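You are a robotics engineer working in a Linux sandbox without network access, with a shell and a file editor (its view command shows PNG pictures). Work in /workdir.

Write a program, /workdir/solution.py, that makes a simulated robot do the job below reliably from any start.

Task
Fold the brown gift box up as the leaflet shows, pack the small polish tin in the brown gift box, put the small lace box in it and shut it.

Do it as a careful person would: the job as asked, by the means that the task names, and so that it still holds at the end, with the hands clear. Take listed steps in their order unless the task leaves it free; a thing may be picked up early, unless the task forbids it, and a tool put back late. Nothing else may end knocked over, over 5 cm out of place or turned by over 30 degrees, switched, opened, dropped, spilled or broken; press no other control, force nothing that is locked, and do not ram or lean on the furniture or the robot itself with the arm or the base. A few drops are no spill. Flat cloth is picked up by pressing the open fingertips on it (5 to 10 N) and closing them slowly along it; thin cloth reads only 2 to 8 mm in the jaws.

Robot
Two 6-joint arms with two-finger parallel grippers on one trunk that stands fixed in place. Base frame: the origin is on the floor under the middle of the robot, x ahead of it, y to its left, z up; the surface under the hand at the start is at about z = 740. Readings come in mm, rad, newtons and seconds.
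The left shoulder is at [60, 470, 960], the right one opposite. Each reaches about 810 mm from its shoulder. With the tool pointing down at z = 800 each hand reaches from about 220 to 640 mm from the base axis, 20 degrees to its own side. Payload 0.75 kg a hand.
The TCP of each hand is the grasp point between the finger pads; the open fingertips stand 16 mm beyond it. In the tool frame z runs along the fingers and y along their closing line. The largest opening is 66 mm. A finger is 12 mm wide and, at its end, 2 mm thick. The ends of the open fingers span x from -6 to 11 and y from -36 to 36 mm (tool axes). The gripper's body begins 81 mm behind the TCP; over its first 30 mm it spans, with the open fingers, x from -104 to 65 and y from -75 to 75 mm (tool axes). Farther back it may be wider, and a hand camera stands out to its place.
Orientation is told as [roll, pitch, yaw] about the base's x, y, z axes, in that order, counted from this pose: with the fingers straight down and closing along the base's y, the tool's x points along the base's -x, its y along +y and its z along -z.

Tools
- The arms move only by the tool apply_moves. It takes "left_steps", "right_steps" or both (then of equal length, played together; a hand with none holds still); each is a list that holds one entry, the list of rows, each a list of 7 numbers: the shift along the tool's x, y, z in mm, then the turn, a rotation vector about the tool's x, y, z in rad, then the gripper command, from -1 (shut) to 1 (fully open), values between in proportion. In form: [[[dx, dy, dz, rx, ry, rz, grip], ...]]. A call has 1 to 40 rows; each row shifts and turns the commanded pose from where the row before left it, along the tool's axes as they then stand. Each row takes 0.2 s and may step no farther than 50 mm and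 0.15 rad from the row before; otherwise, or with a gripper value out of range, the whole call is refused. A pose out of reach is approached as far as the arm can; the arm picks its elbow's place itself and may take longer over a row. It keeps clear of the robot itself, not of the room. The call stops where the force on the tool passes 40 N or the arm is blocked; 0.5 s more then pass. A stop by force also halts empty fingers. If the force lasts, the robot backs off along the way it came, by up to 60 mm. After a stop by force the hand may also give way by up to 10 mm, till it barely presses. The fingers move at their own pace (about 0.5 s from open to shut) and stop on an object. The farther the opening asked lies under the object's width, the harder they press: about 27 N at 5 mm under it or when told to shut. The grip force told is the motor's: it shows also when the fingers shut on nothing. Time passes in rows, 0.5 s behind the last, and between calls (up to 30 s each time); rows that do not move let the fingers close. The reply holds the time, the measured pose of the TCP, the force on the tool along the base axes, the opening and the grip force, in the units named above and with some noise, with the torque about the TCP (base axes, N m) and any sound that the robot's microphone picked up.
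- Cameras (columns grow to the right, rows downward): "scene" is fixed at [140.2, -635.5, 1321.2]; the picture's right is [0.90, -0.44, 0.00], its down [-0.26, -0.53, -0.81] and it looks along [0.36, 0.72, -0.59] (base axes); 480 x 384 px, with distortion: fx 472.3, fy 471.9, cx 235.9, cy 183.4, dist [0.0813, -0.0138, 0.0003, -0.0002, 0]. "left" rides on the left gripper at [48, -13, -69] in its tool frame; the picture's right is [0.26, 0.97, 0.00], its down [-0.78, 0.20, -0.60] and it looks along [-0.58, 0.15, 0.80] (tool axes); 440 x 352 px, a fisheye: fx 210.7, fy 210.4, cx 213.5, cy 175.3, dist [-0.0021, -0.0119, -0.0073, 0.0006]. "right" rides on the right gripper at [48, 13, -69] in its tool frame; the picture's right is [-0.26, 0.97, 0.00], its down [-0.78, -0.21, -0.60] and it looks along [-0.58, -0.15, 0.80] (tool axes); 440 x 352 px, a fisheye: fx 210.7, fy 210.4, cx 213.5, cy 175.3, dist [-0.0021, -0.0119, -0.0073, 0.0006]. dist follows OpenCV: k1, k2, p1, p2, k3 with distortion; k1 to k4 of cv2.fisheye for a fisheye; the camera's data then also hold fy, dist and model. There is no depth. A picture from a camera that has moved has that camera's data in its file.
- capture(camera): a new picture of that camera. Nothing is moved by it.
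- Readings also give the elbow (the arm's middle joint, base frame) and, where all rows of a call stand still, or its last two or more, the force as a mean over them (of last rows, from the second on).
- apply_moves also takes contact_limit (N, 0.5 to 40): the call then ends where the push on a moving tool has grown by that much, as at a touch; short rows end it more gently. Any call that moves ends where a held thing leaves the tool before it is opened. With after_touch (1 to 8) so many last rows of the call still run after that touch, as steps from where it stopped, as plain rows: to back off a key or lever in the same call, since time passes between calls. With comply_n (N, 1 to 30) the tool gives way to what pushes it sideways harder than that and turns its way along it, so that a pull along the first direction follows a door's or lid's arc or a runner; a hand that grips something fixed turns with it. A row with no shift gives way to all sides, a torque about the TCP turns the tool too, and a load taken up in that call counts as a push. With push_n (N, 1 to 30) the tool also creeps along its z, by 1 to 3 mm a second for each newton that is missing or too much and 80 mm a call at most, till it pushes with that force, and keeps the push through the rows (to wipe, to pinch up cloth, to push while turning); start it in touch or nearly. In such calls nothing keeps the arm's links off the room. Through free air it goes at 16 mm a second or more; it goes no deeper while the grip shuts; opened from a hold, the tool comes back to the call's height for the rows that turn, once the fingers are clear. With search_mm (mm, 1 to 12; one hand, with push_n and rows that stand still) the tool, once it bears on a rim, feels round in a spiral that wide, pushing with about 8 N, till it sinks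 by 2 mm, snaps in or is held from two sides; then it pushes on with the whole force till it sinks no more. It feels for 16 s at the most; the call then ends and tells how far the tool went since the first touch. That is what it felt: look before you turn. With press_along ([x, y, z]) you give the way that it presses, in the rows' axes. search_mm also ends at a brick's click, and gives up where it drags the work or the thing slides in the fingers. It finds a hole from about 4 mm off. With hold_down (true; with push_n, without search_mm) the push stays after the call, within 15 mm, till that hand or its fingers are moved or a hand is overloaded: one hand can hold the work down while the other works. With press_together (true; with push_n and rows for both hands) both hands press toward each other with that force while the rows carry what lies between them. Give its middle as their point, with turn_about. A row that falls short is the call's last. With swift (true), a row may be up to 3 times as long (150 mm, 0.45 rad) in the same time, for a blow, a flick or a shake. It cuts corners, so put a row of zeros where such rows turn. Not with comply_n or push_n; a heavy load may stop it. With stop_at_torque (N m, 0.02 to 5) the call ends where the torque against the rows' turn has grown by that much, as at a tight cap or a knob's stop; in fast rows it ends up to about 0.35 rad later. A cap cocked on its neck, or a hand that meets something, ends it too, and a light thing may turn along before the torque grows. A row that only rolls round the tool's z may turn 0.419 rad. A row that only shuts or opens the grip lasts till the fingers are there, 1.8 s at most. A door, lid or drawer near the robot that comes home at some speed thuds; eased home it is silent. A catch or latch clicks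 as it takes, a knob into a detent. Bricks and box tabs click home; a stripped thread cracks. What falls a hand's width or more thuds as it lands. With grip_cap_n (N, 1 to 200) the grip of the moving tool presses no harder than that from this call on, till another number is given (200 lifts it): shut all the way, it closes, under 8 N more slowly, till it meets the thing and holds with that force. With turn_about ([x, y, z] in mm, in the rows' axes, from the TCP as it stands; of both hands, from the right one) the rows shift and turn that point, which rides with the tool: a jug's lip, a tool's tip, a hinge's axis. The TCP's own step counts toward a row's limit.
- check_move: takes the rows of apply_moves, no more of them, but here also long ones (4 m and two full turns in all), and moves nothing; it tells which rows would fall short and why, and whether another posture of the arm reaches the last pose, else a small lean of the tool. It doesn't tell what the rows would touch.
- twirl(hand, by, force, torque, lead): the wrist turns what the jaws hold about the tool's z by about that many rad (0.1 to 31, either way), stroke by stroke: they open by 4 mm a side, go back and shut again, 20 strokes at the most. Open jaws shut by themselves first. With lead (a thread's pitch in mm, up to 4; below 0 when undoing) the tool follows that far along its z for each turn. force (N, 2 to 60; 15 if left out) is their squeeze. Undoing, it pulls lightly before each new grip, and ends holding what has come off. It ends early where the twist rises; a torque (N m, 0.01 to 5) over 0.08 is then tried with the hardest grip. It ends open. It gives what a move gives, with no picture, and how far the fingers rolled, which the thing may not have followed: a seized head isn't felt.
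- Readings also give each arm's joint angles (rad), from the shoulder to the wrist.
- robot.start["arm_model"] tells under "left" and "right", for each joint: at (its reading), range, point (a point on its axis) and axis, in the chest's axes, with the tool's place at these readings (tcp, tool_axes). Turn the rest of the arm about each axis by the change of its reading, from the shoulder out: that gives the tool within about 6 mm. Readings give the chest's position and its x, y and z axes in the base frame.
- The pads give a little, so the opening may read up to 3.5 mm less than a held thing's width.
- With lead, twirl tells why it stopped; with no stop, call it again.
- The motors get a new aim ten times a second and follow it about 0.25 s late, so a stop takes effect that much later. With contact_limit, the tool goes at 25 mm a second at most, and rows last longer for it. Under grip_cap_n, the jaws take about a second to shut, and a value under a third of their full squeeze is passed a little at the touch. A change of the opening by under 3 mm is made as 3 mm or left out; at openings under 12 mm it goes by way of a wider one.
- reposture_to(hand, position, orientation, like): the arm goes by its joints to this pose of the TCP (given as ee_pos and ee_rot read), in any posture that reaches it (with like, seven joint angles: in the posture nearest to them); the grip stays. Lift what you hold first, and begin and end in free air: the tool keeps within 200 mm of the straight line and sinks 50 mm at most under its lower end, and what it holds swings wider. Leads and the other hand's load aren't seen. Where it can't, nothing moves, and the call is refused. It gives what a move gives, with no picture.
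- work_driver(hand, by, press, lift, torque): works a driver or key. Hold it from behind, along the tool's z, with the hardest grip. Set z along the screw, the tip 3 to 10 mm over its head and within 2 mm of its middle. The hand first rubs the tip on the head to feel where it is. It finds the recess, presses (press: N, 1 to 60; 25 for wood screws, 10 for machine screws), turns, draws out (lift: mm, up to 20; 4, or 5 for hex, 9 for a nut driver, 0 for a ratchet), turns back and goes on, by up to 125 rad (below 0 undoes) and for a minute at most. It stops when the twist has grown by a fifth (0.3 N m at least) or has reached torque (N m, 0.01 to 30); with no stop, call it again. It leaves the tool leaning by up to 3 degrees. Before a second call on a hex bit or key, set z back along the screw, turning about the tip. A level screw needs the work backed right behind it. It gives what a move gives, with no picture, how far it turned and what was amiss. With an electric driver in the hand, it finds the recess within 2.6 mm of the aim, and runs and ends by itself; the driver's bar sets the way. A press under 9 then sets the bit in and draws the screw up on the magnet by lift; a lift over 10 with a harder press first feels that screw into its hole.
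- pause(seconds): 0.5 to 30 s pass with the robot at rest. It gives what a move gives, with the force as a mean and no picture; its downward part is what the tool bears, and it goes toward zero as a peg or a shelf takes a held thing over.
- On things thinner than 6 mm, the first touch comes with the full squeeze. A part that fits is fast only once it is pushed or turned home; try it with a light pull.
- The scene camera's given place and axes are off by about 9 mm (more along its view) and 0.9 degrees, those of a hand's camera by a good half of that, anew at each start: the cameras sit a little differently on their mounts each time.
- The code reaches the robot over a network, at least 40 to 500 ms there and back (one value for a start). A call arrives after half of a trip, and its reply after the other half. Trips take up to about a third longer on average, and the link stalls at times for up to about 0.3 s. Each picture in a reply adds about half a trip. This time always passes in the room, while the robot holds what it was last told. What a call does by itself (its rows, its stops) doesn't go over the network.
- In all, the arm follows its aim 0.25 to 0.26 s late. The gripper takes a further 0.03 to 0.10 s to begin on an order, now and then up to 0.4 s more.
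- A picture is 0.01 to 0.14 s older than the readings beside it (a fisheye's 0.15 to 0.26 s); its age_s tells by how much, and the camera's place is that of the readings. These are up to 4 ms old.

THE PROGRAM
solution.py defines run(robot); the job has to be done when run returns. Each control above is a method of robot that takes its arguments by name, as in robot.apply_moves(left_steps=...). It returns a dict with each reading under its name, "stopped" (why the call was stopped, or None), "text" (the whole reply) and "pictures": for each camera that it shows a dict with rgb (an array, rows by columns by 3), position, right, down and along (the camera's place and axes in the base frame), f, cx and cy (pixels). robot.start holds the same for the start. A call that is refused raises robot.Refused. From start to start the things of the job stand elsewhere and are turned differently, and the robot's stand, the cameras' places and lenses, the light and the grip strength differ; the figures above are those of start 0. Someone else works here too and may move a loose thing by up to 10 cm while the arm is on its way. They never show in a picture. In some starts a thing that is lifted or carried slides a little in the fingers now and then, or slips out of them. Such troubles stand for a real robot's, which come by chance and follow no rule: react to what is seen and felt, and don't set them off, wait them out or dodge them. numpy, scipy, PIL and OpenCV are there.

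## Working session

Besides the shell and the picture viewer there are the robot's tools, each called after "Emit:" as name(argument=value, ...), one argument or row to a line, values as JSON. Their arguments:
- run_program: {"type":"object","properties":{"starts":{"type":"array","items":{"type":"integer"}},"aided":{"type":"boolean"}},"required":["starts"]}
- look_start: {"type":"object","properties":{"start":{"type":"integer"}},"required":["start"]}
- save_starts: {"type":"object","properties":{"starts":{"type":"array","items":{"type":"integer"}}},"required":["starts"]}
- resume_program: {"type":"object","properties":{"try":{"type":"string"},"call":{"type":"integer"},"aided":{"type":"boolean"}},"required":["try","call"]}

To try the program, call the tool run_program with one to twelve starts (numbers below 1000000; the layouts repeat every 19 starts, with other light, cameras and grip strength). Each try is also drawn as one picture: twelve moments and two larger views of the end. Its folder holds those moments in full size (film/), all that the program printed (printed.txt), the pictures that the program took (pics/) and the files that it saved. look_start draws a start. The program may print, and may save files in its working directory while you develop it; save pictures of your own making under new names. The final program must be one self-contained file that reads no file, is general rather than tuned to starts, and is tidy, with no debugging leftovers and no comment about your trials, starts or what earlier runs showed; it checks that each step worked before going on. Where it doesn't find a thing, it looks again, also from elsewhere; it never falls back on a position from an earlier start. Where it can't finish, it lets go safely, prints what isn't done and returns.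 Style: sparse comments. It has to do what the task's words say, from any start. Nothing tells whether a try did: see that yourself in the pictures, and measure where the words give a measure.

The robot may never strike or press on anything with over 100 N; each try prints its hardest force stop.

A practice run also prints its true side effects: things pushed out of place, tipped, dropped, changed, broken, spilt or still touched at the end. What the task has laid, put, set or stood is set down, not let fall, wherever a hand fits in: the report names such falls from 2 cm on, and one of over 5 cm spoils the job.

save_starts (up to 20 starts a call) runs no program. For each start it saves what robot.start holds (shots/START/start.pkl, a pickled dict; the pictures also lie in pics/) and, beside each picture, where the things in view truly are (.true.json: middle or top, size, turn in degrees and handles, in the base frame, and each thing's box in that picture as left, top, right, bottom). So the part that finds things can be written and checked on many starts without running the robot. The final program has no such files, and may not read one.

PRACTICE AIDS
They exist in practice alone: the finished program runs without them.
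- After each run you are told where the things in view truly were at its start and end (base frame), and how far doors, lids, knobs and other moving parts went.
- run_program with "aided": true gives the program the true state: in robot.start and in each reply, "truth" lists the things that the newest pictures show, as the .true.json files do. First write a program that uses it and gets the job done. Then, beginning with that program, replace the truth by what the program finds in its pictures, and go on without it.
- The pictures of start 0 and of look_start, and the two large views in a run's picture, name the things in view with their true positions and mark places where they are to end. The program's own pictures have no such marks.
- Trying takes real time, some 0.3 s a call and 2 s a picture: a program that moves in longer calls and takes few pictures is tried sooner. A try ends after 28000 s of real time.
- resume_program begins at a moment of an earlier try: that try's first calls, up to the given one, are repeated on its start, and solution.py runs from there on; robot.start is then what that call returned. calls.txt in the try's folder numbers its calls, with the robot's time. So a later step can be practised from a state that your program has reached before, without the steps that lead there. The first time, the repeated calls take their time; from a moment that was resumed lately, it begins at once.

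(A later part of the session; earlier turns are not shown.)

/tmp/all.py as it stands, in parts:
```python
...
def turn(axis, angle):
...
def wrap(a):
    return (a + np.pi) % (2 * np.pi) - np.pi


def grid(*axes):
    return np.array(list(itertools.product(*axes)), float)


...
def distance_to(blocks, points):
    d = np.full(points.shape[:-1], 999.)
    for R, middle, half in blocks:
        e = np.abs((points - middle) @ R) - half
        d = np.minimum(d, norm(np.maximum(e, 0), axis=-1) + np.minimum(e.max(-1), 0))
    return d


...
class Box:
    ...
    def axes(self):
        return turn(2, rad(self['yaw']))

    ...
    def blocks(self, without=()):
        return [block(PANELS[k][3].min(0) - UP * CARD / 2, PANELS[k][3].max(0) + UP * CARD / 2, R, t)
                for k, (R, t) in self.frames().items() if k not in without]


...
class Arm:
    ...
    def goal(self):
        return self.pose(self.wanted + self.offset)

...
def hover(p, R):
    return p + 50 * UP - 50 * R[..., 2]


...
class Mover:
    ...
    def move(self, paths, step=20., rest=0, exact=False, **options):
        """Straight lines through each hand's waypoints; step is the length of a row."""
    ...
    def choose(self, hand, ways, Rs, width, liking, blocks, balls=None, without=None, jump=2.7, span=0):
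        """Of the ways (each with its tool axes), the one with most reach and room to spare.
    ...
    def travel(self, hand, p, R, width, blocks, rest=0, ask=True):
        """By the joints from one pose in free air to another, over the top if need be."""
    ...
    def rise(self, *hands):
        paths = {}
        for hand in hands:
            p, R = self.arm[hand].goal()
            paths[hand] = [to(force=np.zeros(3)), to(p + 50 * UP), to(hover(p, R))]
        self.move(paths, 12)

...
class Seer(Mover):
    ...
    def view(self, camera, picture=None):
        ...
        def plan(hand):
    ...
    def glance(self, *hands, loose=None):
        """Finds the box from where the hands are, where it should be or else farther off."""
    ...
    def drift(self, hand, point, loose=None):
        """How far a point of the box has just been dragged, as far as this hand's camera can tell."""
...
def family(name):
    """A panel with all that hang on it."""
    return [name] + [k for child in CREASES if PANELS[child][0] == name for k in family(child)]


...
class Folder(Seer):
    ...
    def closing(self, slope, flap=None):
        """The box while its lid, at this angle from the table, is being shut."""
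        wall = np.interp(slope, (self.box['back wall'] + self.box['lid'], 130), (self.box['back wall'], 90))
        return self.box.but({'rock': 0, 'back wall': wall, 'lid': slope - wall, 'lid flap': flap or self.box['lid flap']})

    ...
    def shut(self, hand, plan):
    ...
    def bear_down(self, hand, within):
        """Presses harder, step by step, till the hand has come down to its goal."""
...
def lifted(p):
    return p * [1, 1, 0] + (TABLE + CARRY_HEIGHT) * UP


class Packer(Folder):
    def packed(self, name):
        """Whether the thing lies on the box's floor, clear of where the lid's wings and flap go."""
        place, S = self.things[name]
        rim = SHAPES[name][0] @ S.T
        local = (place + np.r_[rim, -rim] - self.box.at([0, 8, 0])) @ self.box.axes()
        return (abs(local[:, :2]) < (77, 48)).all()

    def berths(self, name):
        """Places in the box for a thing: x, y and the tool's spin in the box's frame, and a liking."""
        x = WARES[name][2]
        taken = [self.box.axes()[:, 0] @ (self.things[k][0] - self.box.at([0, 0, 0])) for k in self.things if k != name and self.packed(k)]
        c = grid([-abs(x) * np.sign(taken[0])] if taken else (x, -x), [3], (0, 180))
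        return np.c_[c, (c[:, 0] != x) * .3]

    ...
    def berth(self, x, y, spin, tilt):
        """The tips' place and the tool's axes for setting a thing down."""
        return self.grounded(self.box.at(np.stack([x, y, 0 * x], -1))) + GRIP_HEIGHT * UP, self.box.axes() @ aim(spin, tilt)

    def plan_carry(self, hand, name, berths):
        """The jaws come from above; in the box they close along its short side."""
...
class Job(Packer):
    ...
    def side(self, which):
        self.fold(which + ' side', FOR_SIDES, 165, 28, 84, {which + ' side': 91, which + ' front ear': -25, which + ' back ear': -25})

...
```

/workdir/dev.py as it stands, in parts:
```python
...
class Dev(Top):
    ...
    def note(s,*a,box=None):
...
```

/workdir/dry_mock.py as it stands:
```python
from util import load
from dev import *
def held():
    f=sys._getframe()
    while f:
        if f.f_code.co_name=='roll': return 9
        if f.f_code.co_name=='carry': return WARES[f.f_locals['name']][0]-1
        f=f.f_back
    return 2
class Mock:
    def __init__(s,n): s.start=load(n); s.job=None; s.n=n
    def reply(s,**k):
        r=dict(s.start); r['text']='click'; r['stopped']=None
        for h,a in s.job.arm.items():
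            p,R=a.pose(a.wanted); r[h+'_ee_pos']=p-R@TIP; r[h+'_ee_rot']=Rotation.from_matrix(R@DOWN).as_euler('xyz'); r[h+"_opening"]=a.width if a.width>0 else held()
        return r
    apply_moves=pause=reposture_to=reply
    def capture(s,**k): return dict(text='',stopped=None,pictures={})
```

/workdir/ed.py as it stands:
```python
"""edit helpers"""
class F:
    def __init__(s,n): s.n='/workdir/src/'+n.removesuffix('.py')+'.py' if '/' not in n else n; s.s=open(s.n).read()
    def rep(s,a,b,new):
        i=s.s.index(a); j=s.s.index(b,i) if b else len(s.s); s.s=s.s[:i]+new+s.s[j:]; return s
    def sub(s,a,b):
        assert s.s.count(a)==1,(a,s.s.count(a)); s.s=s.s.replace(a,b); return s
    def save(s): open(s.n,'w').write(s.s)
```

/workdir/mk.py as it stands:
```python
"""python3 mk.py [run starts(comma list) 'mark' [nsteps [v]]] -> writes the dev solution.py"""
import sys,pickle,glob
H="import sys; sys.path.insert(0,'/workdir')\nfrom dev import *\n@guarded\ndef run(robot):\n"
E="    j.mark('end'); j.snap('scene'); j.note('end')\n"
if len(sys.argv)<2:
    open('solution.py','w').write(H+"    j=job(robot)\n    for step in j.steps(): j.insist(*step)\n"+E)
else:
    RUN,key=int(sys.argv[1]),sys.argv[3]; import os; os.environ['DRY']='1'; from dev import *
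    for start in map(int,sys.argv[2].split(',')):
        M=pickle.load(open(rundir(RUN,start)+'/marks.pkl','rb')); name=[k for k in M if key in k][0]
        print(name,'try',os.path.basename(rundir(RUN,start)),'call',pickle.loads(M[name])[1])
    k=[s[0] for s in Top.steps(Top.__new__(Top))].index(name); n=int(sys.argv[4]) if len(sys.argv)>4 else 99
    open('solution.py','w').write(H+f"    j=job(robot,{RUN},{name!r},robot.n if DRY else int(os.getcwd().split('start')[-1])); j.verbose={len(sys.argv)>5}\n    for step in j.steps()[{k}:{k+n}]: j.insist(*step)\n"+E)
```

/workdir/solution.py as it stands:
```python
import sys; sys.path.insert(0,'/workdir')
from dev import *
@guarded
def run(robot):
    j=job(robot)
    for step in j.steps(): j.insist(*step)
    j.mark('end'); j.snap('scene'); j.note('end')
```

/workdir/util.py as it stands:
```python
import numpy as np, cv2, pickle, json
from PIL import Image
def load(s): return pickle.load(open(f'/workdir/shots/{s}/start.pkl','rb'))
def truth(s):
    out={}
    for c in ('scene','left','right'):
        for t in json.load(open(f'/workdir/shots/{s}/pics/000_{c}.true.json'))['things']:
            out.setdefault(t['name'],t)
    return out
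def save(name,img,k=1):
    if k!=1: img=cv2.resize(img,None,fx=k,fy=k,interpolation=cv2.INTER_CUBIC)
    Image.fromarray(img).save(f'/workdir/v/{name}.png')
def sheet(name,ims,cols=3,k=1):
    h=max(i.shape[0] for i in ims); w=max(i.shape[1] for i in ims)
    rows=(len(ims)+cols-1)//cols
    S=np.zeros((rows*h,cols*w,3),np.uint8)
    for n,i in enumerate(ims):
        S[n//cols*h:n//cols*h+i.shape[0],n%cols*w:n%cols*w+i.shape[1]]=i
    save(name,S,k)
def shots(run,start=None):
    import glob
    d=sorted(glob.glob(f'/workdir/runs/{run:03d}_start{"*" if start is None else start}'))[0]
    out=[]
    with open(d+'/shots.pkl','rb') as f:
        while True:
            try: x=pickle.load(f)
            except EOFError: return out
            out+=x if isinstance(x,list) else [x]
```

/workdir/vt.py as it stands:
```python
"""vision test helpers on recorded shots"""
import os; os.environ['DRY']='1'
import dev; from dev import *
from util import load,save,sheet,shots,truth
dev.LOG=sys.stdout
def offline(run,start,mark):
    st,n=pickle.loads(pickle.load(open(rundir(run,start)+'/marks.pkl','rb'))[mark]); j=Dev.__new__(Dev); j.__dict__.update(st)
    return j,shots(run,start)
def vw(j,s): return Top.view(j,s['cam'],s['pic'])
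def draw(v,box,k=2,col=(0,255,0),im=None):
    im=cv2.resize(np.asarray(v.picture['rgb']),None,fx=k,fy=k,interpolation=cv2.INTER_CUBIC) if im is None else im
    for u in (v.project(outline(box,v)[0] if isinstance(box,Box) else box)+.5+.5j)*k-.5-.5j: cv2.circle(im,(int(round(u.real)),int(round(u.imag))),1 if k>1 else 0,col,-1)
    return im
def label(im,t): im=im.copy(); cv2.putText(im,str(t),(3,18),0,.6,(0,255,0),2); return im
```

```bash
cd /workdir && sed -n 136,150p runs/067_start84/log.txt | cut -c1-220; grep -n "push" runs/067_start{65,73,92,84}/forces.txt | cut -d/ -f2- | head -50; sed -n 28,60p runs/067_start65/log.txt | cut -c1-200; grep -i "side effect\|hardest" -r runs/067_start84/*.txt | head
```

```text
463 fit 2 () 0.81 3254 898.0 | #85 d(-0 1 0.0) llw:102/98 | 
== packing the lace box call 463 t=0 cpu=685
463 lace box right 1.1 [36.  3.  0.  0.] Re[ 2 -2 -5] | 
465 spot lace box [ 354.5 -471.4  740. ] 0.98 | #86 true [ 354. -471.  749.] yaw 128.0
470 gripped 0.0 | 
470 TROUBLE the lace box is not in the jaws | 
479 fit 2 () 0.80 3281 914.0 | #88 d(-0 1 0.0)  | 
481 locate lace box [ 402.5 -411.4  740. ] [0.76] Le[-4  1  3] Re[-2 -2  4] | #89 true [ 405. -413.  749.] yaw 123.0
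483 locate lace box [ 403.5 -412.4  740. ] [0.76, 0.97] Le[-4  1  4] | #90 true [ 405. -413.  749.] yaw 123.0
483 lace box right 1.1 [36.  3.  0.  0.] Le[-4  1  4] | 
485 spot lace box [ 403.5 -411.4  740. ] 0.98 Le[-4  1  5] | #91 true [ 405. -413.  749.] yaw 123.0
490 gripped 41.1 Le[-4  1  7] Re[-3 -3 -4] | 
493 fit 2 () 0.75 2676 704.0 | #93 d(-0 1 -0.1) lfe:86/90 | llw=100
498 set down 41.1 Le[-4  2 10] | 
501 spot lace box [ 345.7 -292.2  742.8] 0.98 Le[-4  2 11] | #94 true [ 346. -294.  752.] yaw 153.0
067_start65/forces.txt:21:84 right 352 352 355 0.0 5.0 push
067_start65/forces.txt:24:87 right 352 352 352 6.0 18.6 push
067_start65/forces.txt:25:88 right 352 353 353 4.3 23.7 push
067_start65/forces.txt:26:89 right 353 353 353 0.0 9.1 push
067_start65/forces.txt:28:96 right 303 303 312 0.0 5.0 push
067_start65/forces.txt:30:98 right 304 306 306 6.0 28.7 push
067_start65/forces.txt:31:99 right 310 402 402 4.3 31.0 push
067_start65/forces.txt:32:100 right 395 395 400 0.0 10.4 push
067_start65/forces.txt:34:107 right 324 324 331 0.0 4.5 push
067_start65/forces.txt:35:108 right 324 324 324 6.0 22.1 push
067_start65/forces.txt:36:109 right 329 357 357 4.3 8.7 push
067_start65/forces.txt:39:121 right 324 324 331 0.0 5.0 push
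067_start65/forces.txt:40:122 right 324 324 324 6.0 23.5 push
067_start65/forces.txt:41:123 right 329 357 357 4.3 10.3 push
067_start73/forces.txt:38:176 right 306 306 323 0.0 3.9 push
067_start73/forces.txt:41:179 right 306 308 308 6.0 27.8 push
067_start73/forces.txt:42:180 right 314 419 419 4.3 11.0 push
067_start73/forces.txt:45:192 right 306 306 323 0.0 4.7 push
067_start73/forces.txt:47:194 right 306 309 309 6.0 29.4 push
067_start73/forces.txt:48:195 right 314 419 419 4.3 22.9 push
067_start73/forces.txt:49:196 right 411 411 417 0.0 8.8 push
067_start73/forces.txt:51:204 right 504 505 505 0.0 7.3 push
067_start73/forces.txt:54:207 right 505 505 505 6.0 22.6 push
067_start73/forces.txt:55:208 right 503 511 511 4.3 19.5 push
067_start73/forces.txt:56:209 right 509 509 510 0.0 12.0 push
067_start73/forces.txt:58:216 right 398 398 413 0.0 3.0 push
067_start73/forces.txt:61:219 right 399 399 399 6.0 16.4 push
067_start73/forces.txt:62:220 right 405 458 458 4.3 16.7 push
067_start73/forces.txt:63:221 right 451 451 456 0.0 10.4 push
067_start92/forces.txt:38:168 right 306 306 323 0.0 5.0 push
067_start92/forces.txt:41:171 right 306 308 308 6.0 28.1 push
067_start92/forces.txt:42:172 right 314 419 419 4.3 21.9 push
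067_start92/forces.txt:43:173 right 411 411 417 0.0 10.1 push
067_start92/forces.txt:45:180 right 347 347 356 0.0 3.6 push
067_start92/forces.txt:46:181 right 347 348 348 6.0 15.0 push
067_start92/forces.txt:47:182 right 353 410 410 4.3 15.4 push
067_start92/forces.txt:48:183 right 402 402 407 0.0 9.1 push
067_start84/forces.txt:20:87 right 296 296 304 0.0 5.2 push
067_start84/forces.txt:22:89 right 296 298 298 6.0 34.2 push
067_start84/forces.txt:23:90 right 303 396 396 4.3 29.3 push
067_start84/forces.txt:24:91 right 389 389 394 0.0 10.5 push
94 push right [ 495. -175.] 10.0 | 
98 down | 
99 pushed Re[-2  5  2] | x=493 y=-180
105 fit 2 () 0.96 1504 804.0 | #31 d(-1 1 0.0)  | 
105 ease 7.7 | 
105 push right [ 507. -157.] 7.5 | 
108 down Le[ 0 -2  6] | 
109 TROUBLE stopped in row 5 (right hand): the force on the tool passed its limit at 40 N (the readings are from after the | 
119 fit 2 () 0.96 1508 798.0 | #33 d(-1 1 0.0)  | 
119 ease 7.7 Re[ 1  3 -2] | 
119 push right [ 508. -157.] 7.5 Re[ 1  3 -2] | 
122 down Le[ 0 -2  6] | 
123 TROUBLE stopped in row 6 (right hand): the force on the tool passed its limit at 40 N (the readings are from after the | 
133 fit 2 () 0.96 1503 797.0 | #35 d(-1 1 0.1)  | 
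133 do lift_lid right 6.5 | 
138 fit 1 () 0.99 650 356.0 | #36 d(-1 1 0.1)  | y=-175
142 table 0.0 Le[ 5 -4 -1] | 
143 touch [-2.3 -0.5  0.5] Le[ 6 -4 -1] | 
144 top Le[ 6 -6 -1] Re[-3  4 -4] | lid=50 lf=9
150 fit 2 () 0.94 1543 805.0 | #38 d(-2 1 0.1)  | y=-177 lid=17 lf=1
== folding up the left side call 150 t=0 cpu=120
150 search 1 [450. -80. 129.] 5.0 Le[ 2  2 -2] Re[ 1  3 -3] | 
150 shift right [450. -80. 129.] 2.9 Le[ 2  2 -2] Re[ 1  3 -3] | 
160 fit 2 () 0.93 1482 762.0 | #40 d(-2 1 0.1)  | x=454 y=-87 yaw=128 lf=12
160 do crease right 1.9 | 
164 fit 1 () 0.91 540 258.0 | #41 d(-2 1 0.0)  | rock=10 lid=12
173 held Le[ 5  0 -2] | x=449 y=-82 rock=0 lid=16 ls=21
179 top Le[ 6  0 -2] Re[-6  2  6] | ls=142 lfe=-16 lbe=-16
187 fit 2 () 0.88 1865 726.0 | #43 d(-2 2 0.3)  | ls=88 lfe=-13
== folding up the right side call 187 t=0 cpu=131
187 do crease left 1.8 Re[ 1  4 -2] | 
191 fit 1 () 0.94 964 486.0 | #44 d(-1 2 0.2)  | rock=10 lid=12 lfe=-15
199 held Le[ 0 -2 -4] | x=452 rock=0 lid=15 rs=18
```

```bash
cd /workdir && cat > /tmp/a.py <<'E'
from vt import *
S=shots(67,84)
ims=[label(np.asarray(S[i]['pic']['rgb']),f"{i} {S[i]['cam']} n{S[i]['n']}") for i in range(85,91)]
sheet('a',ims,3,1)
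E
PYTHONPATH=. python3 /tmp/a.py; sed -n 455,480p runs/067_start84/calls.txt | cut -c1-200
```

```text
455 1596.4 s apply_moves
456 1599.0 s apply_moves
457 1601.5 s apply_moves
458 1605.7 s apply_moves
459 1605.9 s capture
460 1610.3 s apply_moves
461 1611.4 s apply_moves
462 1611.7 s capture
463 1612.0 s capture
464 1617.5 s apply_moves
465 1617.8 s capture
466 1620.0 s apply_moves
467 1620.9 s apply_moves
468 1621.8 s apply_moves
469 1624.2 s apply_moves
470 1630.3 s apply_moves
471 1634.6 s apply_moves
472 1636.1 s apply_moves
473 1637.2 s apply_moves
474 1638.2 s reposture_to
475 1639.1 s reposture_to
476 1643.1 s apply_moves
477 1644.2 s apply_moves
478 1644.5 s capture
479 1644.8 s capture
480 1650.1 s apply_movesTraceback (most recent call last):
  File "/tmp/a.py", line 1, in <module>
    from vt import *
  File "/workdir/vt.py", line 3, in <module>
    import dev; from dev import *
    ^^^^^^^^^^
  File "/workdir/dev.py", line 5, in <module>
    open('/tmp/all.py','w').write(SRC); exec(compile(SRC,'/tmp/all.py','exec'))
                                        ~~~~^^^^^^^^^^^^^^^^^^^^^^^^^^^^^^^^^^^
  File "/tmp/all.py", line 6, in <module>
    import cv2
ModuleNotFoundError: No module named 'cv2'
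```

```bash
cd /workdir && cat > e1.py <<'E'
from ed import F
f=F('f_pack')
f.rep("# The width that","GRIP_HEIGHT,",'''# The width that the jaws take, their squeeze, and the tool's spins in the box.
WARES = {'tin': (54, 12, (0, 180)), 'lace box': (42, 6, (90, 270))}
''')
f.sub("GRIP_HEIGHT, CARRY_HEIGHT = 5, 70","GRIP_HEIGHT, CARRY_HEIGHT, BERTH = 5, 70, 34")
f.sub("(abs(local[:, :2]) < (77, 48)).all()","(abs(local[:, :2]) < (70, 50)).all()")
f.sub("self.box.at([0, 8, 0])","self.box.at([0, 3, 0])")
f.rep("        x = WARES[name][2]\n","    def lay_bys",'''        taken = [self.box.axes()[:, 0] @ (self.things[k][0] - self.box.at([0, 0, 0])) for k in self.things if k != name and self.packed(k)]
        return grid([-BERTH * np.sign(taken[0])] if taken else (-BERTH, BERTH), [3], WARES[name][2], [0])

''')
f.sub('''    def plan_carry(self, hand, name, berths):
        """The jaws come from above; in the box they close along its short side."""
''','''    def plan_carry(self, hand, name, berths, like=None):
        """The jaws come from above, and keep to the tool axes given as like if they can."""
''')
f.sub("liking = liking + abs(tilt) / 4 + abs(swing) / 2\n","liking = liking + abs(tilt) / 4 + abs(swing) / 2 + (0 if like is None else 2 * norm(grips - like, axis=(1, 2)))\n")
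f.sub("self.plan_carry(hand, name, plan['berths'])","self.plan_carry(hand, name, plan['berths'], R)")
f.sub("            self.glance(*HANDS)\n","            if norm(plan['berth'][:2]) < 2 * BERTH:\n                self.glance(*HANDS)\n")
f.save()
f=F('e_fold')
f.sub('''        self.move({hand: to(way[2] - UP, force=-6 * UP)}, 3, rest=2)
        self.note('down')  # dev
        self.move({hand: to(way[4] - UP, force=-4 * UP + 1.5 * ahead)}, 6, rest=2)
''','''        way = way + self.feel_table(hand, way[2])
        self.move({hand: [to(way[2], force=-2 * UP), to(way[4], force=-2 * UP + 2 * ahead)]}, 6, rest=2)
''')
f.sub('''        self.move({hand: to(way[2] - UP, force=-6 * UP)}, 3, rest=2)
        # The card is thin, so the height is taken from where the tip has met the table.
        sunk = self.arm[hand].tip()[0][2] - way[2][2]
        self.note('table', round(sunk, 1))  # dev
        way = way + np.clip(sunk - .5, -5, 5) * UP
''','''        way = way + self.feel_table(hand, way[2]) - .5 * UP
''')
f.sub('''    def scoops(self''','''    def feel_table(self, hand, p):
        """How far from p the tip meets the table; the card is too thin to go by the pictures alone."""
        self.move({hand: to(p - UP, force=-6 * UP)}, 3, rest=2)
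        off = self.arm[hand].tip()[0][2] - p[2]
        self.note('table', round(off, 1))  # dev
        return np.clip(off, -4.5, 5.5) * UP

    def scoops(self''')
f.rep("        tucks = [(147","        s = grid((90,)","        way = self.tuck_way()\n")
f.sub("wedged=OTHER[hand], cost=cost + more)\n","""wedged=OTHER[hand], cost=cost + more)
""")
f.sub("front=[to(p, tools[k], 30.) for p in way],\n                    wedged","R=tools[k], wedged")
f.sub('''    def plan_shut(self''','''    def tuck_way(self):
        """A stop at the front wall; round the flap and down with it; then onto the lid's front."""
        stages = [(AJAR, t, 31) for t in np.linspace(self.box['lid flap'] - 25, 118, 5)] + [(154, 118, 29), (161, 116, 22), (168, 105, 13)]
        tuck = [self.closing(slope, flap).on('lid flap', [0, 237.3 + lever, -CARD / 2 - 3.5]) for slope, flap, lever in stages]
        stop = self.box.at([(0, -110, 100), (0, -86, 24), (0, -74, 24), (0, -100, 40), (0, -115, 130)])
        return np.r_[stop, tuck, self.box.at([(0, -85, 85), (0, -70, 102), (0, -36, 92), (0, -36, SHUT_HEIGHT + 3)])]

    def plan_shut(self''')
f.sub("SHUT_HEIGHT = 50.","SHUT_HEIGHT, AJAR = 50., 147")
f.rep("    def shut(self","    def bear_down",'''    def shut(self, hand, plan):
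        other, way, front = OTHER[hand], plan['way'], self.tuck_way()
        self.travel(other, front[0], plan['R'], 30., self.box.blocks())
        self.move({other: [to(p) for p in front[1:3]]}, 8)
        self.travel(hand, *way[0][:3], self.box.blocks())
        self.move({hand: way[1]}, 10, exact=True)
        self.move({hand: way[2:6]}, 6)
        self.move({hand: way[6:9]}, 6, rest=1)
        self.note('half')  # dev
        self.move({other: [to(p) for p in front[3:5]]}, 10, rest=2)
        lift = self.set_ajar(hand)
        front, ahead = self.tuck_way(), self.box.axes()[:, 1]
        self.move({other: to(front[5])}, 10, exact=True)
        for p, push in zip(front[6:10], (.5, 2, 3, 3.5)):
            self.move({other: to(p, force=push * ahead), hand: to(force=-.7 * push * ahead)}, 4, rest=1)
        self.note('tucked')  # dev
        self.fit([self.view(other)], [self.closing(AJAR, 125)], {'lid': (45, 85), 'lid flap': (40, 145)})  # dev
        for (p, R, width, _), q in zip(way[9:], front[10:13]):
            self.move({hand: to(p + lift, R, width, -2.5 * ahead - 3 * UP), other: to(q)}, 4, rest=1)
            self.note('down')  # dev
        self.bear_down(hand, 4, 2)
        self.move({other: to(front[13], force=np.zeros(3)), hand: to(force=self.arm[hand].force * UP)}, 6)
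        self.note('out')  # dev
        self.move({other: [to(p) for p in front[14:16]]}, 8)
        self.move({other: to(front[16])}, 3, rest=2)
        self.note('front')  # dev
        # A flap that has stayed outside bears the lid up, and a hard press would bend it flat.
        if self.arm[other].tip()[0][2] - front[16][2] < 11:
            self.bear_down(other, 2)
        self.rise(hand)
        self.rise(other)

    def set_ajar(self, hand):
        """The hand on the lid goes up or down till the other's camera shows the lid at the slope for tucking."""
        box, p, lift = self.box, self.arm[hand].goal()[0], 0
        for _ in range(2):
            self.box = self.closing(AJAR)
            self.drift(OTHER[hand], (0, 0, 0), {'lid': (42, 81), 'lid flap': (10, 100)})
            low = self.box['back wall'] + self.box['lid'] - AJAR
            self.box = box.but({k: self.box[k] for k in ('x', 'y', 'yaw', 'lid flap')})
            if abs(low) < 3.5:
                break
            lift = np.clip(lift + low, -6, 12)
            self.move({hand: to(p + lift * UP)}, 3, rest=2)
            self.note('ajar', lift)  # dev
        return lift * UP

''')
f.sub("def bear_down(self, hand, within):","def bear_down(self, hand, within, steps=4):")
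f.rep("        for _ in range(4):\n            if arm.tip()[0][2] - arm.goal()","    def plan_latch",'''        for _ in range(steps):
            if arm.tip()[0][2] - arm.goal()[0][2] < within:
                break
            self.move({hand: to(force=arm.force - 2.5 * UP)}, rest=2)
            self.note('bear')  # dev

''')
f.save()
f=F('g_job')
f.sub(", attempts=4):","):").sub("for attempt in range(attempts):","for attempt in range(4):").save()
E
python3 e1.py && grep -n "bear_down" src/*.py && cat dry.py && python3 mk.py && time OMP_NUM_THREADS=1 python3 dry.py 0 2>&1 | tail -22 | cut -c1-200
```

```text
src/e_fold.py:414:            self.bear_down(hand, 2)
src/e_fold.py:532:        self.bear_down(hand, 4, 2)
src/e_fold.py:540:            self.bear_down(other, 2)
src/e_fold.py:559:    def bear_down(self, hand, within, steps=4):
src/e_fold.py:575:        self.bear_down(hand, 2)
"""kinematic dry run of solution.py: python3 dry.py [start]"""
import sys,os,runpy,time
os.environ['DRY']='1'
from util import load
import dev; from dev import *
from dry_mock import Mock
os.makedirs('/tmp/dry',exist_ok=True); os.chdir('/tmp/dry'); t=time.time()
runpy.run_path('/workdir/solution.py')['run'](Mock(int(sys.argv[1]) if len(sys.argv)>1 else 0)); print('dry ok',round(time.time()-t,1),'s')
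== folding the right lid wing call 167 t=0 cpu=32
167 search 1 [400.  90. 195.] 2.7 | 
167 shift left [400.  90. 195.] 0.0 | 
174 do crease right 2.4 | 
== folding the lid flap call 192 t=0 cpu=38
192 do crease right 2.1 | 
== folding the left lid wing call 208 t=0 cpu=39
208 search 1 [415.  60. 145.] 2.8 | 
208 shift left [415.  60. 145.] 0.0 | 
215 do crease right 1.4 | 
== raising the back wall call 234 t=0 cpu=40
234 do raise_back left 1.1 | 
== packing the tin call 253 t=0 cpu=44
253 tin left 1.4 [ 34.   3. 180.   0.] | 
== packing the lace box call 265 t=0 cpu=45
265 lace box left 3.1 [-34.   3. 270.   0.] | 
== shutting the box call 277 t=0 cpu=45
277 do shut right 2.4 | 
289 fit 1 () 0.19 808 -43.0 | #-1 x=424 y=34 yaw=152 fw=90 wt=90 iw=90 bw=90 lid=56 lf=123 rs=91 rfe=90 rbe=90 rlw=98 ls=91 lfe=90 lbe=90 llw=98
== end call 299 t=0 cpu=47
299 end | 
dry ok 46.4 s
real	0m47.314s
user	0m44.340s
sys	0m2.590s
```

```bash
cd /workdir && python3 mk.py 67 92,73,28,31 'packing the tin' && cat solution.py
```

```text
packing the tin try 067_start92 call 578
packing the tin try 067_start73 call 566
packing the tin try 067_start28 call 343
packing the tin try 067_start31 call 356
import sys; sys.path.insert(0,'/workdir')
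from dev import *
@guarded
def run(robot):
    j=job(robot,67,'packing the tin',robot.n if DRY else int(os.getcwd().split('start')[-1])); j.verbose=False
    for step in j.steps()[16:115]: j.insist(*step)
    j.mark('end'); j.snap('scene'); j.note('end')
```

Emit:
resume_program(
  try="067_start92",
  call=578,
  aided=true,
)

```text
start 92: the program ran to its end; ended at 2445 s after 146 calls; force stops 0; side effects: none; picture: runs/068_start92/film.png
truly, at the start (base frame, mm): brown gift box middle [446.0, -213.0, 741.0], turned 123.0 degrees; small polish tin middle [449.0, 9.0, 749.0], turned -134.0 degrees; brown gift box inside top [445.0, -214.0, 743.0], turned 123.0 degrees; small lace box middle [533.0, 60.0, 749.0], turned -125.0 degrees; brown gift box back wall middle [371.0, -263.0, 741.0], turned to -0.0 degrees (shut 90.0, open 0.0); brown gift box left back ear middle [432.0, -355.0, 741.0], turned to 0.0 degrees (shut 90.0, open 0.0); brown gift box lid middle [299.0, -309.0, 741.0], turned to -0.0 degrees (shut 90.0, open 0.0); brown gift box left lid wing middle [352.0, -395.0, 741.0], turned to 0.0 degrees (shut 90.0, open 0.0); brown gift box left side middle [507.0, -305.0, 741.0], turned to 0.0 degrees (shut 90.0, open 0.0); brown gift box right back ear middle [310.0, -170.0, 741.0], turned to 0.0 degrees (shut 90.0, open 0.0); leaflet middle [646.0, -382.0, 873.0], turned -130.0 degrees; brown gift box right lid wing middle [242.0, -228.0, 741.0], turned to 0.0 degrees (shut 90.0, open 0.0); brown gift box right side middle [386.0, -120.0, 741.0], turned to 0.0 degrees (shut 90.0, open 0.0); brown gift box lid flap middle [231.0, -354.0, 741.0], turned to 0.0 degrees (shut 90.0, open 0.0); brown gift box front wall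 middle [522.0, -163.0, 741.0], turned to -0.0 degrees (shut 90.0, open 0.0); brown gift box left front ear middle [584.0, -254.0, 741.0], turned to -0.0 degrees (shut 90.0, open 0.0)
truly, at the end (base frame, mm): brown gift box middle [494.0, 76.0, 741.0], turned 155.0 degrees; brown gift box right side middle [416.0, 113.0, 766.0], turned to 89.7 degrees (shut 90.0, open 0.0); brown gift box right lid wing middle [421.0, 105.0, 769.0], turned to 100.8 degrees (shut 90.0, open 0.0); brown gift box wall top middle [521.0, 133.0, 790.0], turned to 89.0 degrees (shut 90.0, open 0.0); brown gift box lid middle [491.0, 69.0, 786.0], turned to 95.1 degrees (shut 90.0, open 0.0); brown gift box back wall middle [465.0, 14.0, 766.0], turned to 87.6 degrees (shut 90.0, open 0.0); brown gift box inner wall middle [520.0, 129.0, 766.0], turned to 90.2 degrees (shut 90.0, open 0.0); brown gift box front wall middle [523.0, 136.0, 766.0], turned to 89.4 degrees (shut 90.0, open 0.0); brown gift box left side middle [572.0, 38.0, 766.0], turned to 89.7 degrees (shut 90.0, open 0.0); shoe cream jar middle [660.0, 125.0, 766.0], turned -130.0 degrees; leaflet middle [647.0, -384.0, 873.0], turned -130.0 degrees; shoe cream jar middle [720.0, 65.0, 766.0], turned -145.0 degrees; foot rest middle [738.0, 168.0, 753.0], turned -45.0 degrees
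truly, parts that move: brown gift box back wall turns from 90 (shut) to 0 (open) degrees: -0 at the start, -1.7 to 90.6 on the way, 87.6 at the end; brown gift box left back ear turns from 90 (shut) to 0 (open) degrees: 0 at the start, -18.5 to 154.1 on the way, 89.4 at the end; brown gift box lid turns from 90 (shut) to 0 (open) degrees: -0 at the start, -0.2 to 95.1 on the way, 95.1 at the end; brown gift box left lid wing turns from 90 (shut) to 0 (open) degrees: 0 at the start, 0 to 172 on the way, 102.3 at the end; brown gift box left side turns from 90 (shut) to 0 (open) degrees: 0 at the start, 0 to 142.6 on the way, 89.7 at the end; brown gift box right back ear turns from 90 (shut) to 0 (open) degrees: 0 at the start, -51.7 to 154.9 on the way, 89.5 at the end; brown gift box right lid wing turns from 90 (shut) to 0 (open) degrees: 0 at the start, 0 to 169.3 on the way, 100.8 at the end; brown gift box right side turns from 90 (shut) to 0 (open) degrees: 0 at the start, 0 to 152.5 on the way, 89.7 at the end
```

Emit:
resume_program(
  try="067_start28",
  call=343,
  aided=true,
)

```text
start 28: the program ran to its end; ended at 1561 s after 82 calls; force stops 0; side effects: none; picture: runs/069_start28/film.png
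truly, at the start (base frame, mm): brown gift box middle [385.0, 43.0, 741.0], turned -169.0 degrees; small polish tin middle [360.0, 317.0, 749.0], turned -43.0 degrees; brown gift box inside top [385.0, 42.0, 743.0], turned -169.0 degrees; small lace box middle [488.0, 260.0, 749.0], turned -112.0 degrees; shoe cream jar middle [378.0, 455.0, 766.0], turned -85.0 degrees; shoe cream jar middle [463.0, 455.0, 766.0], turned -100.0 degrees; foot rest middle [403.0, 540.0, 753.0], turned 0.0 degrees; brown gift box right back ear middle [294.0, -67.0, 741.0], turned to 0.0 degrees (shut 90.0, open 0.0); brown gift box right side middle [276.0, 21.0, 741.0], turned to 0.0 degrees (shut 90.0, open 0.0); shoe cream jar middle [548.0, 455.0, 766.0], turned -70.0 degrees; brown gift box back wall middle [403.0, -46.0, 741.0], turned to -0.0 degrees (shut 90.0, open 0.0); brown gift box right lid wing middle [323.0, -152.0, 741.0], turned to 0.0 degrees (shut 90.0, open 0.0); brown gift box right front ear middle [258.0, 112.0, 741.0], turned to -0.0 degrees (shut 90.0, open 0.0); thumb nut middle [528.0, 540.0, 747.0], turned 0.0 degrees; brown gift box lid middle [420.0, -129.0, 741.0], turned to -0.0 degrees (shut 90.0, open 0.0); brown gift box front wall middle [367.0, 132.0, 741.0], turned to -0.0 degrees (shut 90.0, open 0.0)
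truly, at the end (base frame, mm): brown gift box right lid wing middle [356.0, 95.0, 770.0], turned to 98.3 degrees (shut 90.0, open 0.0); brown gift box right side middle [351.0, 102.0, 766.0], turned to 90.6 degrees (shut 90.0, open 0.0); brown gift box wall top middle [454.0, 129.0, 790.0], turned to 88.1 degrees (shut 90.0, open 0.0); brown gift box back wall middle [406.0, 7.0, 766.0], turned to 87.5 degrees (shut 90.0, open 0.0); brown gift box lid middle [429.0, 64.0, 788.0], turned to 93.9 degrees (shut 90.0, open 0.0); brown gift box lid flap middle [451.0, 121.0, 767.0], turned to 85.8 degrees (shut 90.0, open 0.0); brown gift box inner wall middle [453.0, 126.0, 766.0], turned to 91.1 degrees (shut 90.0, open 0.0); brown gift box front wall middle [456.0, 132.0, 766.0], turned to 89.4 degrees (shut 90.0, open 0.0); brown gift box left side middle [511.0, 38.0, 766.0], turned to 90.4 degrees (shut 90.0, open 0.0); shoe cream jar middle [378.0, 455.0, 766.0], turned -85.0 degrees; shoe cream jar middle [463.0, 455.0, 766.0], turned -100.0 degrees; shoe cream jar middle [548.0, 455.0, 766.0], turned -70.0 degrees; leaflet middle [705.0, 89.0, 873.0], turned -92.0 degrees; foot rest middle [403.0, 540.0, 753.0], turned 0.0 degrees
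truly, parts that move: brown gift box right back ear turns from 90 (shut) to 0 (open) degrees: 0 at the start, -76.5 to 154.8 on the way, 89.5 at the end; brown gift box right side turns from 90 (shut) to 0 (open) degrees: 0 at the start, 0 to 160.2 on the way, 90.6 at the end; brown gift box back wall turns from 90 (shut) to 0 (open) degrees: -0 at the start, -1.7 to 90.6 on the way, 87.5 at the end; brown gift box right lid wing turns from 90 (shut) to 0 (open) degrees: 0 at the start, 0 to 165 on the way, 98.3 at the end; brown gift box right front ear turns from 90 (shut) to 0 (open) degrees: -0 at the start, -76.6 to 154.5 on the way, 89.6 at the end; brown gift box lid turns from 90 (shut) to 0 (open) degrees: -0 at the start, -0.1 to 93.9 on the way, 93.9 at the end; brown gift box front wall turns from 90 (shut) to 0 (open) degrees: -0 at the start, -0 to 90.5 on the way, 89.4 at the end; brown gift box left front ear turns from 90 (shut) to 0 (open) degrees: -0 at the start, -73.6 to 155.7 on the way, 89.6 at the end
```

```bash
cd /workdir; for d in $(ls -d runs/06[89]* runs/07* 2>/dev/null); do echo == $d; cut -c1-200 $d/log.txt; done
```

```text
== runs/068_start92
== packing the tin call 578 t=1987 cpu=2
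578 search 275 [421. -38. 124.] 7.3 Le[4 2 0] | 
578 shift left [421. -38. 124.] 0.0 Le[4 2 0] | 
587 fit 2 () 0.73 3391 838.0 | #1 d(-7 -1 -0.4) wt:93/89 iw:101/90 llw:109/103 | x=424 y=-36 yaw=124
587 tin right 2.0 [-34.   3. 180.   0.] Le[3 3 0] | 
589 spot tin [ 358.5 -505.5  740. ] 1.0 Le[4 3 0] Re[6 4 1] | #2 true [ 367. -506.  749.] yaw -131.0
594 gripped 52.6 Le[4 4 2] | 
598 fit 2 () 0.70 2449 488.0 | #4 d(-8 -1 -0.4) iw:100/90 llw:109/103 | rlw=103
603 set down 52.6 Le[4 4 4] | 
606 spot tin [432.3 -67.7 742.8] 0.99 Le[4 4 4] Re[ 2 -3  7] | #5 true [439. -69. 752.] yaw -87.0
610 fit 2 () 0.73 3393 867.0 | #7 d(-8 -1 -0.3) wt:94/89 iw:101/90 llw:109/103 | rlw=101
== packing the lace box call 610 t=0 cpu=64
610 search 65 [427. -32. 118.] 5.5 Le[2 3 2] | 
610 shift left [427. -32. 118.] 0.0 Le[2 3 2] | 
619 fit 2 () 0.75 3513 874.0 | #9 d(-8 -1 -0.2) wt:94/89 iw:101/90 llw:109/103 | x=432 y=-31 yaw=117
619 search 2 None 3.1 Le[2 3 0] | 
619 lace box right 4.5 [34.  3. 90.  0.] Le[2 3 0] | 
621 spot lace box [ 309.9 -559.2  740. ] 0.87 Le[3 4 0] Re[6 7 0] | #10 true [ 319. -559.  749.] yaw -92.0
625 gripped 40.9 Le[3 4 1] Re[ 3  3 -1] | 
629 fit 2 () 0.67 3240 324.0 | #12 d(-9 -2 -0.2) wt:94/89 iw:101/90 rlw:106/101 | x=428 y=-17 yaw=108 llw=109
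634 set down 40.9 Le[3 5 3] Re[ 2 -2 -3] | 
637 spot lace box [407.8  14.8 742.8] 0.98 Le[3 5 3] Re[ 3 -1 -3] | #13 true [415.  14. 752.] yaw 17.0
641 fit 2 () 0.70 3430 708.0 | #15 d(-8 -2 -0.1) wt:95/89 iw:101/90 rlw:105/101 llw:110/103 | llw=103
== shutting the box call 641 t=0 cpu=73
641 search 6 [465.   5. 151.] 5.3 Re[-2 -5 -3] | 
641 shift left [465.   5. 151.] 0.0 Re[-2 -5 -3] | 
650 fit 2 () 0.78 3171 829.0 | #17 d(-8 -1 -0.4) wt:96/89 iw:101/90 llw:108/103 | x=468 y=7 yaw=150
650 do shut right 2.6 Re[-2  1 -3] | 
658 half Le[-2  1  8] Re[-5  3 -6] | yaw=155 bw=91 lid=62
660 fit 1 () 0.74 1323 247.0 | #18 d(-6 0 0.1) wt:95/89 iw:100/90 llw:108/103 | 
661 ajar 5.130722770787088 Le[1 1 6] Re[-5 -4 17] | x=486 y=53 bw=70 lid=40
662 fit 1 () 0.39 1109 52.0 | #19 d(-36 -28 0.0) wt:95/89 iw:101/90 bw:90/70 lid:71/40 lf:54/58 llw:108/103 | 
669 tucked Le[ 3 12  3] Re[-11 -10  25] | 
670 fit 1 () 0.29 1948 -58.0 | #20 d(-32 -60 -3.2) wt:96/89 iw:101/90 bw:90/71 lid:60/40 lf:125/58 llw:108/103 | 
671 down Le[ 3 11  2] Re[  0   3 -10] | x=490 y=62
672 down Le[ 4 11  1] Re[-2  2 -9] | x=494 y=70 bw=66
673 down Le[ 3 11  2] Re[-1  1 -9] | x=496 y=76
674 out Re[  0   4 -11] | bw=63
676 front Le[-2  3  1] Re[  0   4 -12] | 
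682 fit 2 () 0.29 1931 68.0 | #22 d(-42 -78 0.5) wt:95/89 iw:101/90 bw:80/49 lid:23/34 lf:107/58 llw:108/103 | bw=49 lid=34
682 fit 2 (120, 36) 0.76 2523 648.0 | #22 d(-5 -3 -0.0) wt:96/89 iw:101/90 llw:107/103 | 
688 fit 4 () 0.72 5376 1237.0 | #24 d(-7 -0 -0.2) wt:96/89 iw:101/90 rfe:93/90 | 
688 do shut right 2.7 Re[-4 -1  9] | 
696 half Re[-3  4 -5] | bw=90 lid=62 rlw=103 lfe=90
698 fit 1 () 0.74 910 220.0 | #25 d(-34 11 -0.2) wt:94/89 iw:99/90 | rfe=93 rlw=101 lfe=93
704 tucked Re[-5 -4 -1] | x=499 bw=88 lf=126 rfe=90 lfe=90
705 fit 1 () 0.78 1429 340.0 | #26 d(-6 -2 0.2) wt:93/89 iw:101/90 lf:137/127 rfe:93/90 | 
706 down Le[ 1  3 -3] Re[-4  3 -3] | x=496 y=78 bw=85 lid=74 lf=120 rlw=103
707 down Re[-4  4 -7] | y=75 lid=82 lf=93
708 down Le[ 0 10  3] Re[-4  4 -8] | lid=89 lf=90
709 out Re[ -3   6 -12] | lid=94 lf=86
711 front Re[ -3   7 -14] | 
717 fit 2 () 0.83 2192 501.0 | #28 d(-6 -2 -0.0) wt:96/89 iw:101/90 lf:60/84 rfe:93/90 llw:106/102 | rlw=101 lfe=92
723 fit 4 () 0.84 4160 942.0 | #30 d(-6 -1 -0.0) wt:95/89 iw:101/90 lf:61/84 rfe:94/90 ls:95/90 lfe:94/90 | lfe=90 llw=106
== end call 723 t=2424 cpu=149
724 end | 
== runs/069_start28
== packing the tin call 343 t=1340 cpu=2
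343 tin left 1.3 [ 34.   3. 180.   0.] | 
345 spot tin [361.1 317.9 740. ] 1.0 | #0 true [360. 317. 749.] yaw -43.0
350 gripped 52.4 | 
353 fit 2 () 0.72 3541 741.0 | #2 d(0 1 -0.5) wt:97/89 iw:83/90 rfe:94/90 lfe:94/90 | lfe=90 llw=96
356 set down 52.4 | 
359 spot tin [392.9  75.8 742.8] 1.0 Re[-1  2  3] | #3 true [392.  75. 752.] yaw -36.0
363 fit 2 () 0.74 3234 778.0 | #5 d(-0 1 -0.3) wt:97/89 iw:83/90 rfe:94/90 | lfe=94 llw=99
== packing the lace box call 363 t=0 cpu=5
363 search 17 [432.  75. 159.] 3.9 Re[-1  5 -3] | 
363 shift left [432.  75. 159.] 0.1 Re[-1  5 -3] | 
372 fit 2 () 0.79 3460 918.0 | #7 d(0 1 -0.5) wt:97/88 iw:83/91 rfe:94/90 | x=433 y=71 yaw=159
372 lace box left 2.9 [-34.   3. 270.   0.] Re[ 0  4 -2] | 
374 spot lace box [488.1 258.9 740. ] 0.98 Le[ 4  1 -2] | #8 true [488. 260. 749.] yaw -112.0
379 gripped 41.2 | 
382 fit 2 () 0.68 3789 564.0 | #10 d(0 2 -0.5) wt:97/88 iw:83/91 rs:94/91 rfe:94/90 | rlw=101
387 set down 41.2 Re[-2  2 -3] | 
390 spot lace box [465.   59.2 742.8] 0.98 Re[-1  2 -3] | #11 true [464.  59. 752.] yaw -110.0
394 fit 2 () 0.78 3497 897.0 | #13 d(0 2 -0.5) wt:97/88 iw:83/91 rfe:94/90 | lfe=94
== shutting the box call 394 t=0 cpu=11
394 do shut right 1.2 Le[-3  3  4] | 
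402 half Le[-1  0 -6] Re[ 5  2 -1] | y=73 bw=91 lid=59 lfe=90
404 fit 1 () 0.82 1212 352.0 | #14 d(1 2 -1.0) wt:96/88 iw:83/91 | rfe=94 lfe=94
411 tucked Re[ 7 -2  1] | bw=86 lid=65 lf=119 rfe=90 lfe=90
412 fit 1 () 0.85 1125 390.0 | #15 d(1 0 -0.4) wt:95/88 iw:83/91 rfe:93/90 lfe:94/90 | 
413 down Le[2 3 0] Re[6 1 0] | lid=72 rbe=89
414 down Le[ 2  2 -2] Re[ 5  1 -1] | lid=77 lf=117
415 down Le[2 6 2] Re[ 5  2 -3] | y=70 lid=85 lf=92
416 out Re[ 5  3 -5] | rfe=94
418 front Re[ 6  4 -7] | lid=94 lf=86 rfe=90
424 fit 2 () 0.93 2285 646.0 | #17 d(0 -1 -0.3) wt:96/88 iw:83/91 lf:92/86 rs:95/91 rfe:93/90 ls:95/91 | 
== end call 424 t=0 cpu=24
425 end Le[1 2 3] Re[ 4  3 -2] | 
```

```bash
cd /workdir && cat > e1.py <<'E'
from ed import F
f=F('f_pack')
f.rep("# The width that","GRIP_HEIGHT,",'''# The width that the jaws take, their squeeze, and in the box: the distance from its middle and the tool's spin.
WARES = {'tin': (54, 12, 37, 0), 'lace box': (42, 6, 31, 90)}
''')
f.sub("GRIP_HEIGHT, CARRY_HEIGHT, BERTH = 5, 70, 34","GRIP_HEIGHT, CARRY_HEIGHT = 5, 70")
f.sub("        taken = [","        x, spin = WARES[name][2:]\n        taken = [")
f.sub("grid([-BERTH * np.sign(taken[0])] if taken else (-BERTH, BERTH), [3], WARES[name][2], [0])","grid([-x * np.sign(taken[0])] if taken else (-x, x), [3], (spin, spin + 180), [0])")
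f.rep("        c = grid(range(0, 360, 20 if name","    def spot",'''        inward = norm(berths[0, :2]) < 60
        c = grid(range(0, 360, 20 if name == 'tin' else 180), range(-48, 49, 8), range(len(berths)), (0, -150, 150) if inward else [0])
        spin, tilt, (x, y, last, liking), bow = c[:, 0], c[:, 1], berths[c[:, 2].astype(int)].T, c[:, 3]
        start, grips = np.tile(place + GRIP_HEIGHT * UP, (len(c), 1)), S @ aim(spin, tilt)
        end, drops = self.berth(x, y, last, tilt)
        swing, t = wrap(rad(last + self.box['yaw'] - spin) - np.arctan2(S[1, 0], S[0, 0])), 1 - np.linspace(1, 0, 10) ** (1 + inward)
        aside = np.cross(UP, end - start) * (bow / (norm(end - start, axis=1) + 1))[:, None]
        across = lifted(start[:, None] + (end - start)[:, None] * t[:, None] + aside[:, None] * (4 * t * (1 - t))[:, None])
        ways = np.concatenate([np.stack([hover(start, grips), start], 1), across, np.stack([end, hover(end, drops) + 10 * UP], 1)], 1)
        Rs = turn(2, swing[:, None] * np.r_[0, 0, t, 1, 1]) @ grips[:, None]
        widths = [WIDE] * 2 + [WARES[name][0] + 6] * 12
        liking = liking + abs(tilt) / 4 + abs(swing) / 2 + abs(bow) / 300 + (0 if like is None else 2 * norm(grips - like, axis=(1, 2)))
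        if inward:
            liking += 9 * (distance_to(self.box.blocks(set(PANELS) - set(family('lid'))), across).min(1) < 52)
        i, cost = self.choose(hand, ways, Rs, widths, liking, self.box.blocks(['base']), without=name, jump=1)
        return dict(name=name, way=ways[i], Rs=Rs[i], berths=berths, berth=(x[i], y[i], last[i], tilt[i]), inward=inward, cost=cost)

''')
f.sub("if norm(plan['berth'][:2]) < 2 * BERTH:","if plan['inward']:")
f.save()
f=F('d_see')
f.sub("def drift(self, hand, point, loose=None):","def drift(self, hand, point, loose=None, reach=24):").sub("box, share = self.fit([self.view(hand)], [self.box], loose or {})\n        moved","box, share = self.fit([self.view(hand)], [self.box], loose or {}, reach)\n        moved").save()
f=F('e_fold')
f.sub("def tuck_way(self):","def tuck_way(self, slope=AJAR):")
f.rep("        stages = [(AJAR, t, 31)","        stop = self.box.at([(0, -110",'''        stages = [(slope, t, 31) for t in np.linspace(self.box['lid flap'] - 25, 118, 5)]
        stages += [(max(slope + 3, 154), 118, 29), (161, 116, 22), (168, 105, 13)]
        tuck = [self.closing(at, flap).on('lid flap', [0, 237.3 + lever, -CARD / 2 - 3.5]) for at, flap, lever in stages]
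''')
f.rep("        self.move({hand: way[2:6]}, 6)","        self.move({other: to(front[5])}",'''        self.move({hand: way[2:8]}, 6, rest=2)
        # Going back up would overshoot and free the box, so what the hand is off comes out of the way still left.
        lift = np.clip(way[7][0][2] - self.arm[hand].tip()[0][2], -4, 8) * UP
        way = [to(p + lift, R, width) for p, R, width, _ in way[8:]]
        self.move({hand: way[0]}, 6, rest=1)
        self.note('half', lift[2].round())  # dev
        self.move({other: [to(p) for p in front[3:5]]}, 10, rest=2)
        opened, self.box = self.box, self.closing(AJAR)
        self.drift(other, (0, 0, 0), {'lid': (42, 81), 'lid flap': (10, 100)}, 12)
        slope = np.clip(self.box['back wall'] + self.box['lid'], 142, 157)
        self.box = opened.but({k: self.box[k] for k in ('x', 'y', 'yaw', 'lid flap')})
        front, ahead = self.tuck_way(slope), self.box.axes()[:, 1]
''')
f.rep("        self.fit([self.view(other)], [self.closing(AJAR, 125)]","        for (p, R, width, _), q","")
f.sub('''        for (p, R, width, _), q in zip(way[9:], front[10:13]):
            self.move({hand: to(p + lift, R, width, -2.5 * ahead - 3 * UP), other: to(q)}, 4, rest=1)
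''','''        for waypoint, p in zip(way[1:], front[10:13]):
            self.move({hand: to(*waypoint[:3], -2.5 * ahead - 3 * UP), other: to(p)}, 4, rest=1)
''')
f.rep("    def set_ajar","    def bear_down","")
f.save()
E
python3 e1.py && python3 mk.py && time OMP_NUM_THREADS=1 python3 dry.py 0 2>&1 | tail -9 | cut -c1-200; for s in 1 6; do OMP_NUM_THREADS=1 python3 dry.py $s 2>&1 | tail -11 | cut -c1-200 > /tmp/d$s.txt & done; wait; cat /tmp/d1.txt /tmp/d6.txt
```

```text
== packing the tin call 253 t=0 cpu=44
253 tin left 1.4 [ 37.   3. 180.   0.] | 
== packing the lace box call 265 t=0 cpu=46
265 lace box left 2.3 [-31.   3. 270.   0.] | 
== shutting the box call 277 t=0 cpu=46
277 do shut right 2.4 | 
== end call 299 t=0 cpu=47
299 end | 
dry ok 46.5 s
== raising the back wall call 235 t=0 cpu=39
235 do raise_back left 3.2 | 
== packing the tin call 254 t=0 cpu=41
254 tin left 1.3 [ 37.   3. 180.   0.] | 
== packing the lace box call 266 t=0 cpu=43
266 lace box left 2.5 [-31.   3. 270.   0.] | 
== shutting the box call 278 t=0 cpu=43
278 do shut right 1.9 | 
== end call 300 t=0 cpu=44
300 end | 
dry ok 43.7 s
== raising the back wall call 234 t=0 cpu=40
234 do raise_back left 3.2 | 
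== packing the tin call 253 t=0 cpu=41
253 tin left 1.4 [ 37.   3. 180.   0.] | 
== packing the lace box call 265 t=0 cpu=43
265 lace box left 2.0 [-31.   3. 270.   0.] | 
== shutting the box call 277 t=0 cpu=44
277 do shut right 1.9 | 
== end call 299 t=0 cpu=44
299 end | 
dry ok 44.0 s
real	0m47.434s
user	0m44.201s
sys	0m2.580s
```

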